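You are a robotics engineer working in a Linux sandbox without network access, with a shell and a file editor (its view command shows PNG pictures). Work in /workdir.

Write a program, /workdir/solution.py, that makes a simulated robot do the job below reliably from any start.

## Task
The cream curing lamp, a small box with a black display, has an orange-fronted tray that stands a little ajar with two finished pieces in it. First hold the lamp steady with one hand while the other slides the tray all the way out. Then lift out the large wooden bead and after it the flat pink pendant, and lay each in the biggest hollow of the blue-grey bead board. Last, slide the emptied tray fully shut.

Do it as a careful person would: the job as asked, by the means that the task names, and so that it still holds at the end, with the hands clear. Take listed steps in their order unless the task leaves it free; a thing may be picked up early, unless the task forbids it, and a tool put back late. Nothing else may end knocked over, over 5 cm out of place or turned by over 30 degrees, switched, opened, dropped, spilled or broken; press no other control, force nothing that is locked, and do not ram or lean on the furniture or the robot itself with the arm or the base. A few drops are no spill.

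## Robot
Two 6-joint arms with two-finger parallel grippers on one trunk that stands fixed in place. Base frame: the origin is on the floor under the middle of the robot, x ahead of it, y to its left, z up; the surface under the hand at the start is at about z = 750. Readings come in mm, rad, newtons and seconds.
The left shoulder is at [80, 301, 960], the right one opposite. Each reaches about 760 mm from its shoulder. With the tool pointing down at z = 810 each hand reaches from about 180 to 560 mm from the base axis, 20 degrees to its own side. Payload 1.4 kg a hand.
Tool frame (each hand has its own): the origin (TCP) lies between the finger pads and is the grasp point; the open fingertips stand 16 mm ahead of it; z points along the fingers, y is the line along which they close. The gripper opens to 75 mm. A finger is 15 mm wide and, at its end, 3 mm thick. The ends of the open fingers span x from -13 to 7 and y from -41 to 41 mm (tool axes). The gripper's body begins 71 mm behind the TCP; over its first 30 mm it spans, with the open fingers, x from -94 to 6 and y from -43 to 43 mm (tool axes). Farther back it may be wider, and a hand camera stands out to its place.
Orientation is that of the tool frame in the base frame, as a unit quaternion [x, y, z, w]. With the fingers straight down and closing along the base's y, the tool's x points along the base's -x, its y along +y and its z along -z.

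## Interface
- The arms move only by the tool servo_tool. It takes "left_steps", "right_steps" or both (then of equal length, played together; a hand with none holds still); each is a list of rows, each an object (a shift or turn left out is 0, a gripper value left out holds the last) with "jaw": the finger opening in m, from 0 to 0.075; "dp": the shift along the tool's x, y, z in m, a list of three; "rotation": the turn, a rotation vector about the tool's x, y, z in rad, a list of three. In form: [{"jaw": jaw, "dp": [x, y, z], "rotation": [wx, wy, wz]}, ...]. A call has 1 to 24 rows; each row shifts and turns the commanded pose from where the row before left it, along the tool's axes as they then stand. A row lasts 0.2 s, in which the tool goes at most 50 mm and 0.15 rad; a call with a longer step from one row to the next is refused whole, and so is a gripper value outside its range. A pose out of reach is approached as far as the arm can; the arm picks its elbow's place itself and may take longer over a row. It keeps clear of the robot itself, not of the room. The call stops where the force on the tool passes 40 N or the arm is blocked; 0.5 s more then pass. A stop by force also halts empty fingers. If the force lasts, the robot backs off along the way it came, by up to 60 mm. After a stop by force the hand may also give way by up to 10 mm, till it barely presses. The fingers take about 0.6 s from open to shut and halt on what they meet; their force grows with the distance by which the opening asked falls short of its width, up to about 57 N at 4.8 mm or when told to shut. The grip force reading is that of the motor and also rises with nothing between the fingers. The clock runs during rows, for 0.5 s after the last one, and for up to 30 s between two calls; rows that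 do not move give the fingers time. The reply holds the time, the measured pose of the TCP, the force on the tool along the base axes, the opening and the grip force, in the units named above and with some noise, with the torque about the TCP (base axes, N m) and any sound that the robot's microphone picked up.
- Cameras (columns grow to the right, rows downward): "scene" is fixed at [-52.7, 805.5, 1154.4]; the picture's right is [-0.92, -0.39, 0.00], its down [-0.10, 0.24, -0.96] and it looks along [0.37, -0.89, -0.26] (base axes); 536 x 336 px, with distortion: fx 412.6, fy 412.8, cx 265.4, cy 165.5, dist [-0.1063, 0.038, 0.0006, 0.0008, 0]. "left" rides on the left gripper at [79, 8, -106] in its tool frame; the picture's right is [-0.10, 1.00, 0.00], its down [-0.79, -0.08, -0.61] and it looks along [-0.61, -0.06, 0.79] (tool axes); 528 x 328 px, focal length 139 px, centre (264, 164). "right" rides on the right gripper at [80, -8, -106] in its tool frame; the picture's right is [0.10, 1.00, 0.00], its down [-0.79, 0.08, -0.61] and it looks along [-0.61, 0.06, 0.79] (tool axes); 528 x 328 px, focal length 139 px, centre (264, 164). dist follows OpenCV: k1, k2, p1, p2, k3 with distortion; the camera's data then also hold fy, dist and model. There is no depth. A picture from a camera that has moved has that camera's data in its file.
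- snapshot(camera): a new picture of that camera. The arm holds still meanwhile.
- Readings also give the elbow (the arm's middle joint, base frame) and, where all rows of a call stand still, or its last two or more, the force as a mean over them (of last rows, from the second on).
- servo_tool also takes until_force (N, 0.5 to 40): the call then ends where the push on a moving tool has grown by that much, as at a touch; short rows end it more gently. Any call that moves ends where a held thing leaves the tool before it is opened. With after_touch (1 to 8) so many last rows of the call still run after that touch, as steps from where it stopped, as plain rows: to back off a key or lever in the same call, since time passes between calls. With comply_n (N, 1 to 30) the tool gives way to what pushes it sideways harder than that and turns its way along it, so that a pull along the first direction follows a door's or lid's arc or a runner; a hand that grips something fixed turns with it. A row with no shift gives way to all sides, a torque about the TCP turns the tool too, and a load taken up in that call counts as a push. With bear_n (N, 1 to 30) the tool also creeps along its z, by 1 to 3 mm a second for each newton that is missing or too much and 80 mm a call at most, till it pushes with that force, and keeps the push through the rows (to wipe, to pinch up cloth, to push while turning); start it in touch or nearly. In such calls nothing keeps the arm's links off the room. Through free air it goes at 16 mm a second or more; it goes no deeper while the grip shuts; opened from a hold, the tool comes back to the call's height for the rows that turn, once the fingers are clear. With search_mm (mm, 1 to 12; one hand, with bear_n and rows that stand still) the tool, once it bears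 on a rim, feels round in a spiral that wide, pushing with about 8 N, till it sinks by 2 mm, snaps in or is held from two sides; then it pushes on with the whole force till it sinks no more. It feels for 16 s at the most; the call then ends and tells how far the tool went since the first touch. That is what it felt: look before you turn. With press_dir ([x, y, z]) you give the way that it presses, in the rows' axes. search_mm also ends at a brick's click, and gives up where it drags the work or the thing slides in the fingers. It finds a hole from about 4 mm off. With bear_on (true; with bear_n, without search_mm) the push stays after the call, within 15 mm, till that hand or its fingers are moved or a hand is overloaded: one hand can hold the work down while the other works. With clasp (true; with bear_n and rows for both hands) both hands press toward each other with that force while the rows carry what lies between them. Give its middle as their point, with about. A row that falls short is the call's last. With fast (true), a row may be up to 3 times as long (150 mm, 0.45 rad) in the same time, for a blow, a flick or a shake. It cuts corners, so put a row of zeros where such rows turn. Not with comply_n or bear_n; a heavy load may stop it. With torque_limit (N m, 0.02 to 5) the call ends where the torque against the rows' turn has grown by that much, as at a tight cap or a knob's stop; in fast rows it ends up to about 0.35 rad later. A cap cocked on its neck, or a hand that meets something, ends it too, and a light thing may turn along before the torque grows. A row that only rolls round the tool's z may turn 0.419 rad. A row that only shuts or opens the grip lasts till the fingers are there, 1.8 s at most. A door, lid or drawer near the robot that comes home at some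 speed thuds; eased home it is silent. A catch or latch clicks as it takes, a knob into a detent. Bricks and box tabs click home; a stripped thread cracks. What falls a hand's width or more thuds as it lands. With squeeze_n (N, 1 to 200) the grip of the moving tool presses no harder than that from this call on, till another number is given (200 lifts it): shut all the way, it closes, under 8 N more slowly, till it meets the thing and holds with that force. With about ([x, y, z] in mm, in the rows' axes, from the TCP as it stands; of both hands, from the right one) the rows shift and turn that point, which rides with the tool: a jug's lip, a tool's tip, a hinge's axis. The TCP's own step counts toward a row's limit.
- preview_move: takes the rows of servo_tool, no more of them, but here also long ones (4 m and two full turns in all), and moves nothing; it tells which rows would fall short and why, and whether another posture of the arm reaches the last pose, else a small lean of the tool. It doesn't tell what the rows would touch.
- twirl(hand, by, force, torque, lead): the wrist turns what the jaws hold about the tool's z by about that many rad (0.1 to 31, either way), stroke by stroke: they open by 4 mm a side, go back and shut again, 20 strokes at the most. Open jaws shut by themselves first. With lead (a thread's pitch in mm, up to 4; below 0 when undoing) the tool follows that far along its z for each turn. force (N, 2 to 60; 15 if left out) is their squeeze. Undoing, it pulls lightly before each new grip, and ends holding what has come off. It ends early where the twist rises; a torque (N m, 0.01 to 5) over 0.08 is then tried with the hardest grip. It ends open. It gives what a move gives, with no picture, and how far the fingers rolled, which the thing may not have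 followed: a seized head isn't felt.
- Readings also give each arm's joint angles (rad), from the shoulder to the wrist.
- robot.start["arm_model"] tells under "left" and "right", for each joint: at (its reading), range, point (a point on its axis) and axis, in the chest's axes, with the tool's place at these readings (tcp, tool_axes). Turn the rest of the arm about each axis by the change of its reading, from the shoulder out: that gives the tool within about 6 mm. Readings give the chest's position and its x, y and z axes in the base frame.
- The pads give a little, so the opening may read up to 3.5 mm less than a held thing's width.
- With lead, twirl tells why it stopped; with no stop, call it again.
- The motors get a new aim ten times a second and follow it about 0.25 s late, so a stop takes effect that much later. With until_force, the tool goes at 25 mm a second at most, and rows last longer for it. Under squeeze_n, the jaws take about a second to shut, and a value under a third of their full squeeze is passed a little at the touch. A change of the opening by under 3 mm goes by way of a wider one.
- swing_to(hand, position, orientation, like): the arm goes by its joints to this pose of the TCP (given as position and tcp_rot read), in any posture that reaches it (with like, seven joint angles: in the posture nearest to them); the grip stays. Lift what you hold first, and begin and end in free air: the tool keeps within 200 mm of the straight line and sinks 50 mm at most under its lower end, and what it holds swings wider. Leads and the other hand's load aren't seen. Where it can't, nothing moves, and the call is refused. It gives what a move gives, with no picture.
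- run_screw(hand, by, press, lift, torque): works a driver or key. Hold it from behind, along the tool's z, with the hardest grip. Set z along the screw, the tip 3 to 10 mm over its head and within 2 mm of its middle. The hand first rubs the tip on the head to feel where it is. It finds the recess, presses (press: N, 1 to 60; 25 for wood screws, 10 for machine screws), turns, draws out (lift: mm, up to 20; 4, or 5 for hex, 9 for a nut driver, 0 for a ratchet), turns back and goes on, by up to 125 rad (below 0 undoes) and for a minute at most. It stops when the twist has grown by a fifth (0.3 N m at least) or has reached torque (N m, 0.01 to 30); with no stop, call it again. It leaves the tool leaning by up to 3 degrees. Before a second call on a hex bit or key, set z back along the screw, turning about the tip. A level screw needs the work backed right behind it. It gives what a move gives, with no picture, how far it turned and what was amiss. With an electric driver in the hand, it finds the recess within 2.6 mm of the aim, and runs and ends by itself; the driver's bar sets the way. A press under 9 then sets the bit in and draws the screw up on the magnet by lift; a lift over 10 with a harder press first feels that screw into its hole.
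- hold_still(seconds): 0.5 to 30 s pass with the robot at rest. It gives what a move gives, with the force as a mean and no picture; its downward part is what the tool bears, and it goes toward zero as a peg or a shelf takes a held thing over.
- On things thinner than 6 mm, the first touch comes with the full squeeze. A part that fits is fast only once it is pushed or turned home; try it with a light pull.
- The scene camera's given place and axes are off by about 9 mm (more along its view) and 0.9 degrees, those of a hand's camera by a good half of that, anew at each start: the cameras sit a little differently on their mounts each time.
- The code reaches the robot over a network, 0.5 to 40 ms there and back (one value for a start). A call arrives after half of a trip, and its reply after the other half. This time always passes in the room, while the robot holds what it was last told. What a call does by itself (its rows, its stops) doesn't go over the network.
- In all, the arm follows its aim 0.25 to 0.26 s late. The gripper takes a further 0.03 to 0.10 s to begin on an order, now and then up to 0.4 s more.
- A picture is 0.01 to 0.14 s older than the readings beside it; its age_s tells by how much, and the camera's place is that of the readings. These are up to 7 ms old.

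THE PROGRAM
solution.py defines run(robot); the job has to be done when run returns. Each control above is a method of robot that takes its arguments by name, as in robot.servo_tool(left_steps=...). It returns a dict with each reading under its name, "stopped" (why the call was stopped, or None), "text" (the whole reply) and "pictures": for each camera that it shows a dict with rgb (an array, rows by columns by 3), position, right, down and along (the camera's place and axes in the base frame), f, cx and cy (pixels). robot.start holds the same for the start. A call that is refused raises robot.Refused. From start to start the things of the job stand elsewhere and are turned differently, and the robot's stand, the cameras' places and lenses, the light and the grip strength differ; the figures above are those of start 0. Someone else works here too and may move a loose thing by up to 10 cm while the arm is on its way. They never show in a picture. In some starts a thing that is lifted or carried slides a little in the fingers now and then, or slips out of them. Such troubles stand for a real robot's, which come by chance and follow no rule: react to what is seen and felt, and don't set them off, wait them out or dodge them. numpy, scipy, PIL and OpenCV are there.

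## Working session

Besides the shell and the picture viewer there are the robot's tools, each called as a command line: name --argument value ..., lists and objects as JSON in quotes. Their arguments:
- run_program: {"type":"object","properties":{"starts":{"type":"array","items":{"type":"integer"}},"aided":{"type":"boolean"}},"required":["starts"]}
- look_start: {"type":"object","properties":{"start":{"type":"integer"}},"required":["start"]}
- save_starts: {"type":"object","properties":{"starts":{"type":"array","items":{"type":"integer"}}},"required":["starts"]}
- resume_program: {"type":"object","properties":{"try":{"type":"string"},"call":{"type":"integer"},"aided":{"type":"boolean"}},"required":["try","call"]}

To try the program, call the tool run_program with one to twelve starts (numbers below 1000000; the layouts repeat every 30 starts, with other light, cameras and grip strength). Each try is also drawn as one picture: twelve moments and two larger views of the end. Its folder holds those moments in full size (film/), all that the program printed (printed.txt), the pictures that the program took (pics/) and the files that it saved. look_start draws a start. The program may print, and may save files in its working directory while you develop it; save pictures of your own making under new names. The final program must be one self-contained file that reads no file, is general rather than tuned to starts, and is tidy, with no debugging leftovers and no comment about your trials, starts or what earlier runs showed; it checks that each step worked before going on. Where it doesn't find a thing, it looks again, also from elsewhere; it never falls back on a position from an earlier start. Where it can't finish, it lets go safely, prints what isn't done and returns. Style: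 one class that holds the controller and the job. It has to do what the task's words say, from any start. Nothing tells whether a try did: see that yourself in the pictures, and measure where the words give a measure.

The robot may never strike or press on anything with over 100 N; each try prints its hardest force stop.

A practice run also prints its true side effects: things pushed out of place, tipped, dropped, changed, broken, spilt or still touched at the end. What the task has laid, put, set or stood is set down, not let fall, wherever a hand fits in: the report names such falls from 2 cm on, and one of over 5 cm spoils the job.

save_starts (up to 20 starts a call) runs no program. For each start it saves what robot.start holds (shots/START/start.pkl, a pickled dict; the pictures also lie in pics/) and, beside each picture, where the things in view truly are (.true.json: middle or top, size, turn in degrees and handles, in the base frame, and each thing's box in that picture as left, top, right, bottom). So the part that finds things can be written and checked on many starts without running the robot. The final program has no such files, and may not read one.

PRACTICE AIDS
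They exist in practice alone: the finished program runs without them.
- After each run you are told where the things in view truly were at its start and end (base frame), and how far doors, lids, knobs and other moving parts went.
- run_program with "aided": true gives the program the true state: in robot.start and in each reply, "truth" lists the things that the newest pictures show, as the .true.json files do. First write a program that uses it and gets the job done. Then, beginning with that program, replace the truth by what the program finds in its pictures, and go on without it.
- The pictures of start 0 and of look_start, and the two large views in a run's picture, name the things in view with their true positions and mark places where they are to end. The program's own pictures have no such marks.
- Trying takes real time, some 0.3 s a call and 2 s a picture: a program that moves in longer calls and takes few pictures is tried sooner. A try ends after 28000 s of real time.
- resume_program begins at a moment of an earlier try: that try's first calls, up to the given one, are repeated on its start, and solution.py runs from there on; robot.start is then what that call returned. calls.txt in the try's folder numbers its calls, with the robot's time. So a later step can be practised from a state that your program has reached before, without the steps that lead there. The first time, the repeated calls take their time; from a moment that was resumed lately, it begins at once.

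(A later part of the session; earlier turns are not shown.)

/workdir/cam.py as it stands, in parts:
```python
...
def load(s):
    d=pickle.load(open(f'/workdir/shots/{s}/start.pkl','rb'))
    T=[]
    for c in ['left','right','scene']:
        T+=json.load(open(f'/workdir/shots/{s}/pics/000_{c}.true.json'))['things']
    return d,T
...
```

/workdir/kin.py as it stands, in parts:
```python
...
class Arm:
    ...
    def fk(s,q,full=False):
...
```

View /tmp/m.png

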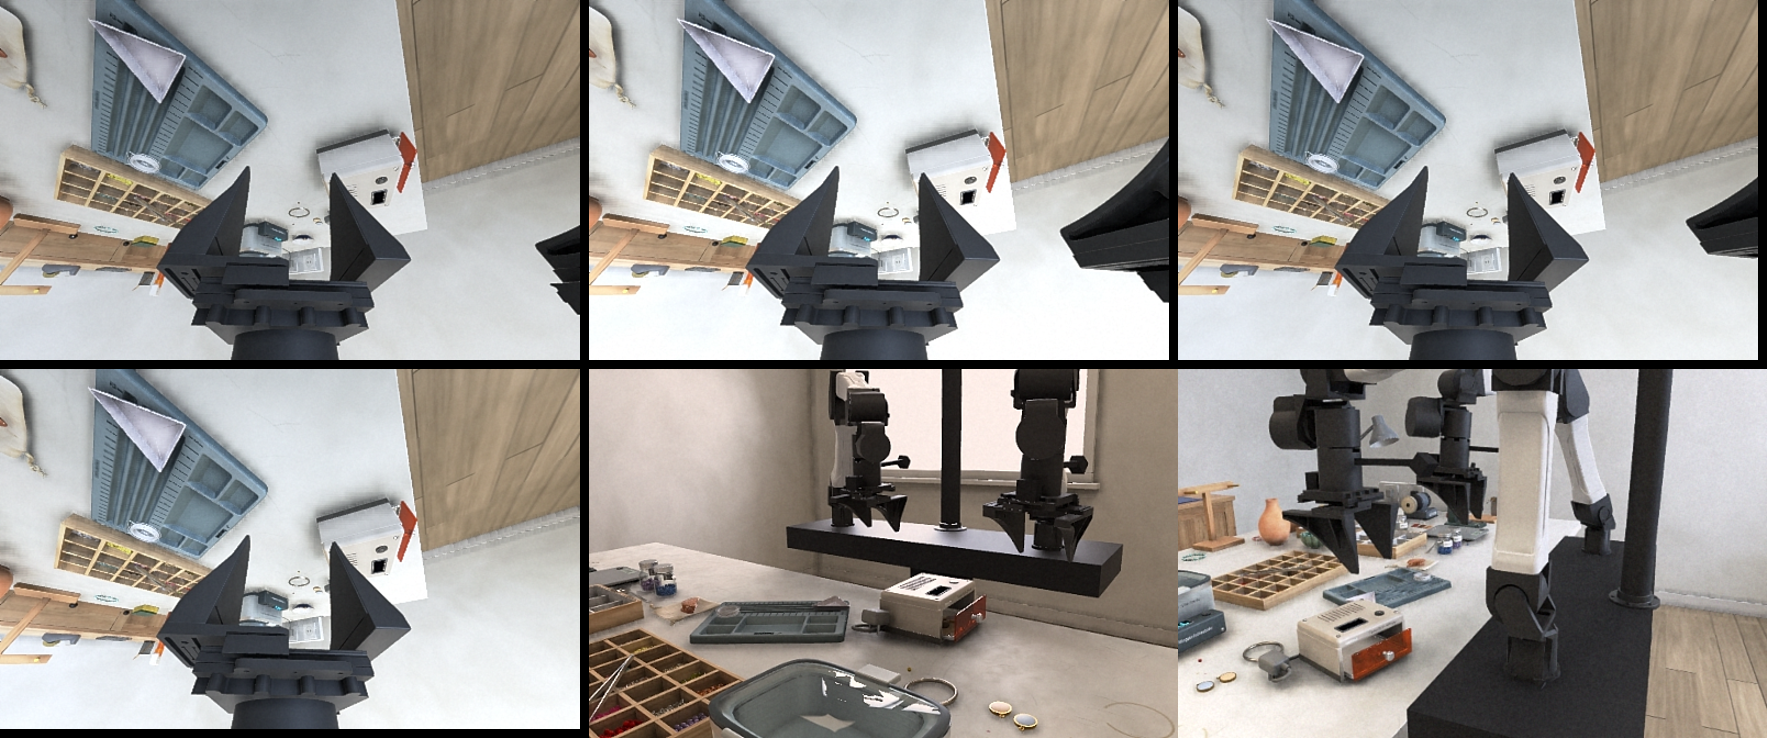

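```bash
cd /workdir && python3 - <<'E'
from cam import *
from kin import *
np.set_printoptions(suppress=True,precision=2,linewidth=200)
log=pickle.load(open('runs/008_start2/log.pkl','rb')); out=pickle.load(open('runs/008_start2/fr.pkl','rb')); st=log[0][2]; A={h:Arm(st,h) for h in('left','right')}
rs=[r for n,k,r in log if n.startswith('servo')]
L=[];Tq=[];mv=[];rad=[]
for (h,q,qc0,qc,qm,qg),r in zip(out,rs):
    p,R,P,Ax=A[h].fk(qm,True); J=np.r_[np.cross(Ax,p-P).T/1000,Ax.T]
    L.append(qc-qm); Tq.append(-J.T@np.r_[r[h+'_contact_force'],r[h+'_torque']]); mv.append(qm-q); rad.append(np.hypot(*(P[3]-P[0])[:2]))
L=np.array(L);Tq=np.array(Tq);mv=np.array(mv);rad=np.array(rad)
print('K',(L*Tq).sum(0)/(L*L).sum(0),[np.corrcoef(L[:,j],Tq[:,j])[0,1].round(2) for j in range(6)])
for a,b in[(0,28),(28,56),(56,84),(84,112)]:
    print(rad[a:b].mean().round())
    for j in range(6):
        l=np.degrees(L[a:b,j]);m=np.degrees(mv[a:b,j])
        print('  ',j,'pos',np.sort(l[m>.15]),'neg',np.sort(l[m<-.15]))
E
```

```text
K [ 42.33 -23.06 130.73 -95.68  -1.63   5.44] [np.float64(0.42), np.float64(-0.3), np.float64(0.64), np.float64(-0.36), np.float64(-0.08), np.float64(0.16)]
348.0
   0 pos [-0.03  0.01  0.06  0.09  0.14  0.14  0.16  0.19] neg [-0.21 -0.16 -0.14 -0.12 -0.12 -0.12 -0.1  -0.05 -0.02]
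   1 pos [0.06 0.29 0.43 0.52 0.53 0.58 0.64 0.65] neg [-1.17 -0.79 -0.62 -0.6  -0.55 -0.41]
   2 pos [-0.34  0.08  0.13  0.22  0.34  0.37  0.63] neg [-0.64 -0.58 -0.56 -0.52 -0.45 -0.42 -0.35 -0.16]
   3 pos [-0.11 -0.01  0.03  0.1   0.13  0.25  0.31  0.38] neg [-0.32 -0.25 -0.25 -0.17 -0.16 -0.15 -0.1  -0.09 -0.09  0.25]
   4 pos [-0.11  0.07  0.07  0.11  0.11  0.11  0.15  0.17  0.29] neg [-0.22 -0.2  -0.2  -0.2  -0.2  -0.2  -0.2  -0.2  -0.2  -0.05]
   5 pos [0.15 0.24 0.25 0.28 0.29 0.31 0.37 0.41] neg [-0.48 -0.4  -0.34 -0.18 -0.16 -0.13 -0.1  -0.09 -0.03]
443.0
   0 pos [-0.03 -0.01 -0.01  0.08  0.1   0.1   0.11  0.13  0.14  0.17  0.22  0.35] neg [-0.24 -0.18 -0.16 -0.14 -0.13 -0.11 -0.11 -0.05]
   1 pos [0.34 0.45 0.52 0.52 0.6  0.72 1.  ] neg [-1.   -0.8  -0.77 -0.75 -0.73 -0.68 -0.63 -0.62]
   2 pos [-0.16 -0.01  0.04  0.08  0.14  0.16  0.26  0.3   0.46  0.5   0.86] neg [-0.8  -0.52 -0.48 -0.41 -0.39 -0.19 -0.18 -0.14 -0.1   0.03  0.03  0.26]
   3 pos [-0.37 -0.23 -0.19 -0.17  0.07  0.18  0.19  0.6 ] neg [-0.64 -0.5  -0.4  -0.38 -0.28 -0.25 -0.11 -0.1  -0.01  0.1   0.15  0.19  0.19  0.37]
   4 pos [-0.01  0.04  0.08  0.09  0.1   0.13  0.14  0.19] neg [-0.27 -0.23 -0.2  -0.18 -0.17 -0.15 -0.07]
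   5 pos [-0.15  0.02  0.14  0.24  0.28  0.49] neg [-0.39 -0.39 -0.32 -0.24 -0.19]
478.0
   0 pos [0.04 0.05 0.14 0.16 0.17 0.2 ] neg [-0.3  -0.27 -0.25 -0.14 -0.14 -0.14 -0.11 -0.07  0.03  0.03]
   1 pos [0.46 0.47 0.63 0.72 0.72 0.84 0.88 1.08 1.12 1.32 1.34 1.36] neg [-1.34 -1.06 -0.92 -0.84 -0.63 -0.61]
   2 pos [-0.96 -0.69 -0.39 -0.38 -0.33 -0.26 -0.06  0.19  0.22  0.45  0.6 ] neg [-1.6  -1.52 -0.91 -0.85 -0.84 -0.64 -0.57 -0.52 -0.52 -0.45 -0.43 -0.35 -0.26 -0.17  0.22]
   3 pos [-0.25 -0.15 -0.14 -0.06  0.07  0.22  0.23  0.45  0.7   0.76  0.96  1.16] neg [-0.81 -0.81 -0.24 -0.15 -0.13 -0.1  -0.05  0.03  0.21  0.33]
   4 pos [-0.02  0.02  0.05  0.23  0.23  0.34] neg [-0.37 -0.26 -0.21 -0.2  -0.18 -0.15  0.04]
   5 pos [-0.16  0.08  0.15  0.15  0.23  0.26] neg [-0.41 -0.36 -0.34 -0.31 -0.2  -0.2  -0.2  -0.18 -0.05]
454.0
   0 pos [-0.02  0.    0.04  0.18  0.18  0.33  0.4 ] neg [-0.25 -0.23 -0.17 -0.11 -0.09 -0.05]
   1 pos [0.54 0.68 0.79 0.8  0.84 0.91 1.08] neg [-1.08 -0.81 -0.67 -0.6  -0.57]
   2 pos [-1.22 -0.1  -0.   -0.    0.06  0.12  0.12  0.67] neg [-1.07 -0.72 -0.72 -0.7  -0.6  -0.52 -0.44 -0.41 -0.25]
   3 pos [-0.19 -0.02  0.12  0.14  0.27  0.33  0.38  0.46  0.47  0.65] neg [-0.53 -0.21 -0.19 -0.01  0.01  0.12  0.29]
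   4 pos [0.11 0.11 0.11 0.12 0.33] neg [-0.37 -0.26 -0.2  -0.2  -0.2  -0.15 -0.08]
   5 pos [0.2  0.26 0.38 0.39 0.59] neg [-0.55 -0.41 -0.27 -0.26 -0.26 -0.08  0.02]
```

```bash
cd /workdir && python3 - <<'E'
from cam import *
from kin import *
np.set_printoptions(suppress=True,precision=2,linewidth=200)
log=pickle.load(open('runs/008_start2/log.pkl','rb')); out=pickle.load(open('runs/008_start2/fr.pkl','rb')); st=log[0][2]; A={h:Arm(st,h) for h in('left','right')}
rs=[r for n,k,r in log if n.startswith('servo')]
print(len(out),len(rs))
for i in list(range(0,10))+list(range(54,70)):
    (h,q,qc0,qc,qm,qg),r=out[i],rs[i]
    p,R,P,Ax=A[h].fk(qm,True); J=np.r_[np.cross(Ax,p-P).T/1000,Ax.T]
    print(h,np.degrees(qm-q),np.degrees(qc-qm),-J.T@np.r_[r[h+'_contact_force'],r[h+'_torque']],r[h+'_torque'], [l for l in r['text'].split('\n') if 'short' in l or 'reach' in l])
E
```

```text
105 105
left [-0.11  2.58  3.84 -5.44 -0.06  0.06] [-0.13  0.43  0.08 -0.09 -0.43 -0.34] [-0.22  0.48  0.13 -0.34  0.13  0.01] [0.03, 0.08, -0.03] []
left [ 0.17  0.   -0.11  0.11 -0.34 -0.29] [ 0.14  0.2  -0.51  0.23 -0.22 -0.13] [ 0.36 -0.2  -0.71 -0.49 -0.27  0.12] [0.03, -0.01, -0.03] []
left [-0.17 -0.11 -0.11  0.11  0.4   0.11] [-0.12  0.1  -0.56  0.13  0.11  0.37] [ 0.25 -0.26 -0.5  -0.25 -0.1   0.08] [-0.07, 0.02, -0.02] []
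left [ 0.17  0.11 -0.11 -0.23 -0.29  0.17] [ 0.14  0.34 -0.5  -0.09 -0.2   0.29] [ 0.11 -0.35 -0.12  0.14 -0.1   0.02] [0.03, 0.03, -0.01] []
left [ 0.   -1.78 -3.78  5.84  0.    0.  ] [ 0.32 -0.79 -0.35  0.25  0.29  0.39] [ 0.23 -0.31 -0.    0.3  -0.13  0.03] [-0.03, -0.04, -0.01] []
left [ 0.4  -0.52  0.    0.29  0.29  0.34] [ 0.01 -0.6   0.36 -0.01  0.11  0.15] [ 0.12 -0.19  0.44  0.58 -0.04  0.04] [-0.06, 0.01, -0.05] []
left [-0.4   0.    0.   -0.11 -0.29 -0.34] [-0.12  0.41  0.5  -0.36 -0.2  -0.18] [-0.24  0.23 -0.01 -0.26  0.1  -0.  ] [0.05, 0.05, -0.02] []
left [ 0.34  0.11  0.52 -0.4   0.4   0.11] [-0.03  0.56  0.13 -0.1  -0.11  0.21] [-0.04  0.13 -0.51 -0.58  0.09  0.08] [-0.09, 0.03, -0.04] []
left [-1.55  0.86 -0.23 -0.4  -0.4  -1.49] [-0.14  0.64 -0.58 -0.32 -0.2  -0.03] [-0.38 -0.39 -1.56 -1.15  0.2  -0.01] [0.01, 0.04, 0.02] []
left [ 0.11  0.11 -0.17 -0.17  0.11  0.29] [ 0.11  0.6  -0.64 -0.25  0.17  0.25] [ 0.08 -0.44 -0.78 -0.41 -0.11  0.1 ] [0.02, 0.06, -0.06] []
right [-0.23  0.    0.97 -0.69 -0.06  0.11] [-0.11 -0.58  0.04  0.1  -0.08  0.25] [ 0.13  1.7   2.89  2.54 -0.07  0.03] [-0.04, 0.03, 0.0] []
right [ 0.29 -5.79  3.38  2.81  0.06  0.  ] [ 0.14 -0.8   0.14  0.07  0.35  0.34] [ 0.11  1.14  2.6   2.47 -0.01 -0.  ] [0.03, 0.0, 0.0] []
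right [-0.29  0.   -0.46 -0.23  0.11  0.  ] [ 0.03 -0.81 -0.57 -0.1   0.28  0.4 ] [-0.05 -2.46 -3.17 -2.35 -0.    0.09] [-0.02, -0.07, 0.08] []
right [ 0.29 -0.11 -0.34  0.4   0.    0.23] [ 0.14 -0.66 -0.26 -0.06 -0.04  0.23] [ 0.26 -0.7  -0.16  0.23 -0.05  0.02] [0.03, 0.01, 0.01] []
right [-0.29  0.11  0.63 -0.52 -0.4  -0.4 ] [ 0.03 -0.12  0.22  0.03  0.04 -0.05] [-0.54  1.11  1.01  0.55  0.17 -0.14] [0.01, 0.04, -0.09] []
right [ 0.    2.58 -3.78  0.74  0.52  0.06] [-0.13  1.36 -1.52  0.96  0.02 -0.03] [-0.03 -2.42 -3.96 -3.48  0.03 -0.02] [0.02, -0.01, 0.0] []
right [-0.11  0.63 -0.92  0.57 -0.4  -0.06] [-0.14  1.34 -1.6   1.16 -0.18 -0.18] [-0.37 -0.66 -1.43 -1.4   0.09 -0.06] [-0.01, -0.03, -0.04] []
right [ 0.23  0.8  -1.89  1.49  0.17  0.  ] [ 0.05  0.46  0.22 -0.15  0.23 -0.11] [ 0.62  0.77  1.31  1.19 -0.14  0.07] [0.03, 0.06, 0.04] []
right [-0.23 -0.23  1.89 -0.69 -0.06  0.  ] [-0.14 -1.34  0.45 -0.81  0.02 -0.04] [-0.1   0.32  1.95  2.27  0.09 -0.06] [0.06, 0.06, -0.03] []
right [-0.17 -8.19  9.11 -2.52 -0.11  0.  ] [-0.14 -1.06  0.6  -0.81 -0.24 -0.43] [ 0.01  1.19  2.57  2.27 -0.01 -0.08] [-0.01, 0.08, -0.08] []
right [ 0.11 -0.11  0.86 -0.46  0.   -0.23] [ 0.12  0.6  -0.38 -0.13 -0.03 -0.34] [ 0.34 -0.81 -1.57 -1.35 -0.11  0.  ] [0.0, 0.02, -0.02] []
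right [ 0.06  0.52 -0.86  0.46  0.11  0.23] [-0.14  0.63 -0.52  0.23  0.05 -0.16] [ 0.34 -2.08 -4.   -3.41 -0.03  0.01] [0.09, -0.05, 0.02] []
right [-0.17  0.   -0.4   0.4  -0.11  0.  ] [-0.14  0.17 -0.17 -0.14 -0.21 -0.43] [-0.33 -1.3  -1.75 -1.25  0.15 -0.07] [0.07, -0.07, -0.02] []
right [ 0.29  1.78  1.09 -3.09  0.   -0.23] [ 0.04  1.32 -0.69  0.33  0.07 -0.31] [-0.3  -0.3  -1.32 -1.38  0.08 -0.04] [-0.02, 0.06, -0.02] []
right [-0.29  1.15 -1.09  0.63  0.11  0.11] [-0.11  0.72 -0.52  0.22  0.23  0.14] [ 0.19  1.32  1.26  0.66 -0.03  0.09] [0.0, 0.11, 0.08] []
right [ 0.17 -0.4   0.29  0.   -0.11  0.11] [ 0.16 -0.92 -0.26 -0.13  0.05  0.03] [ 0.53  1.11  2.61  2.36 -0.2   0.03] [-0.05, 0.06, -0.03] []
```

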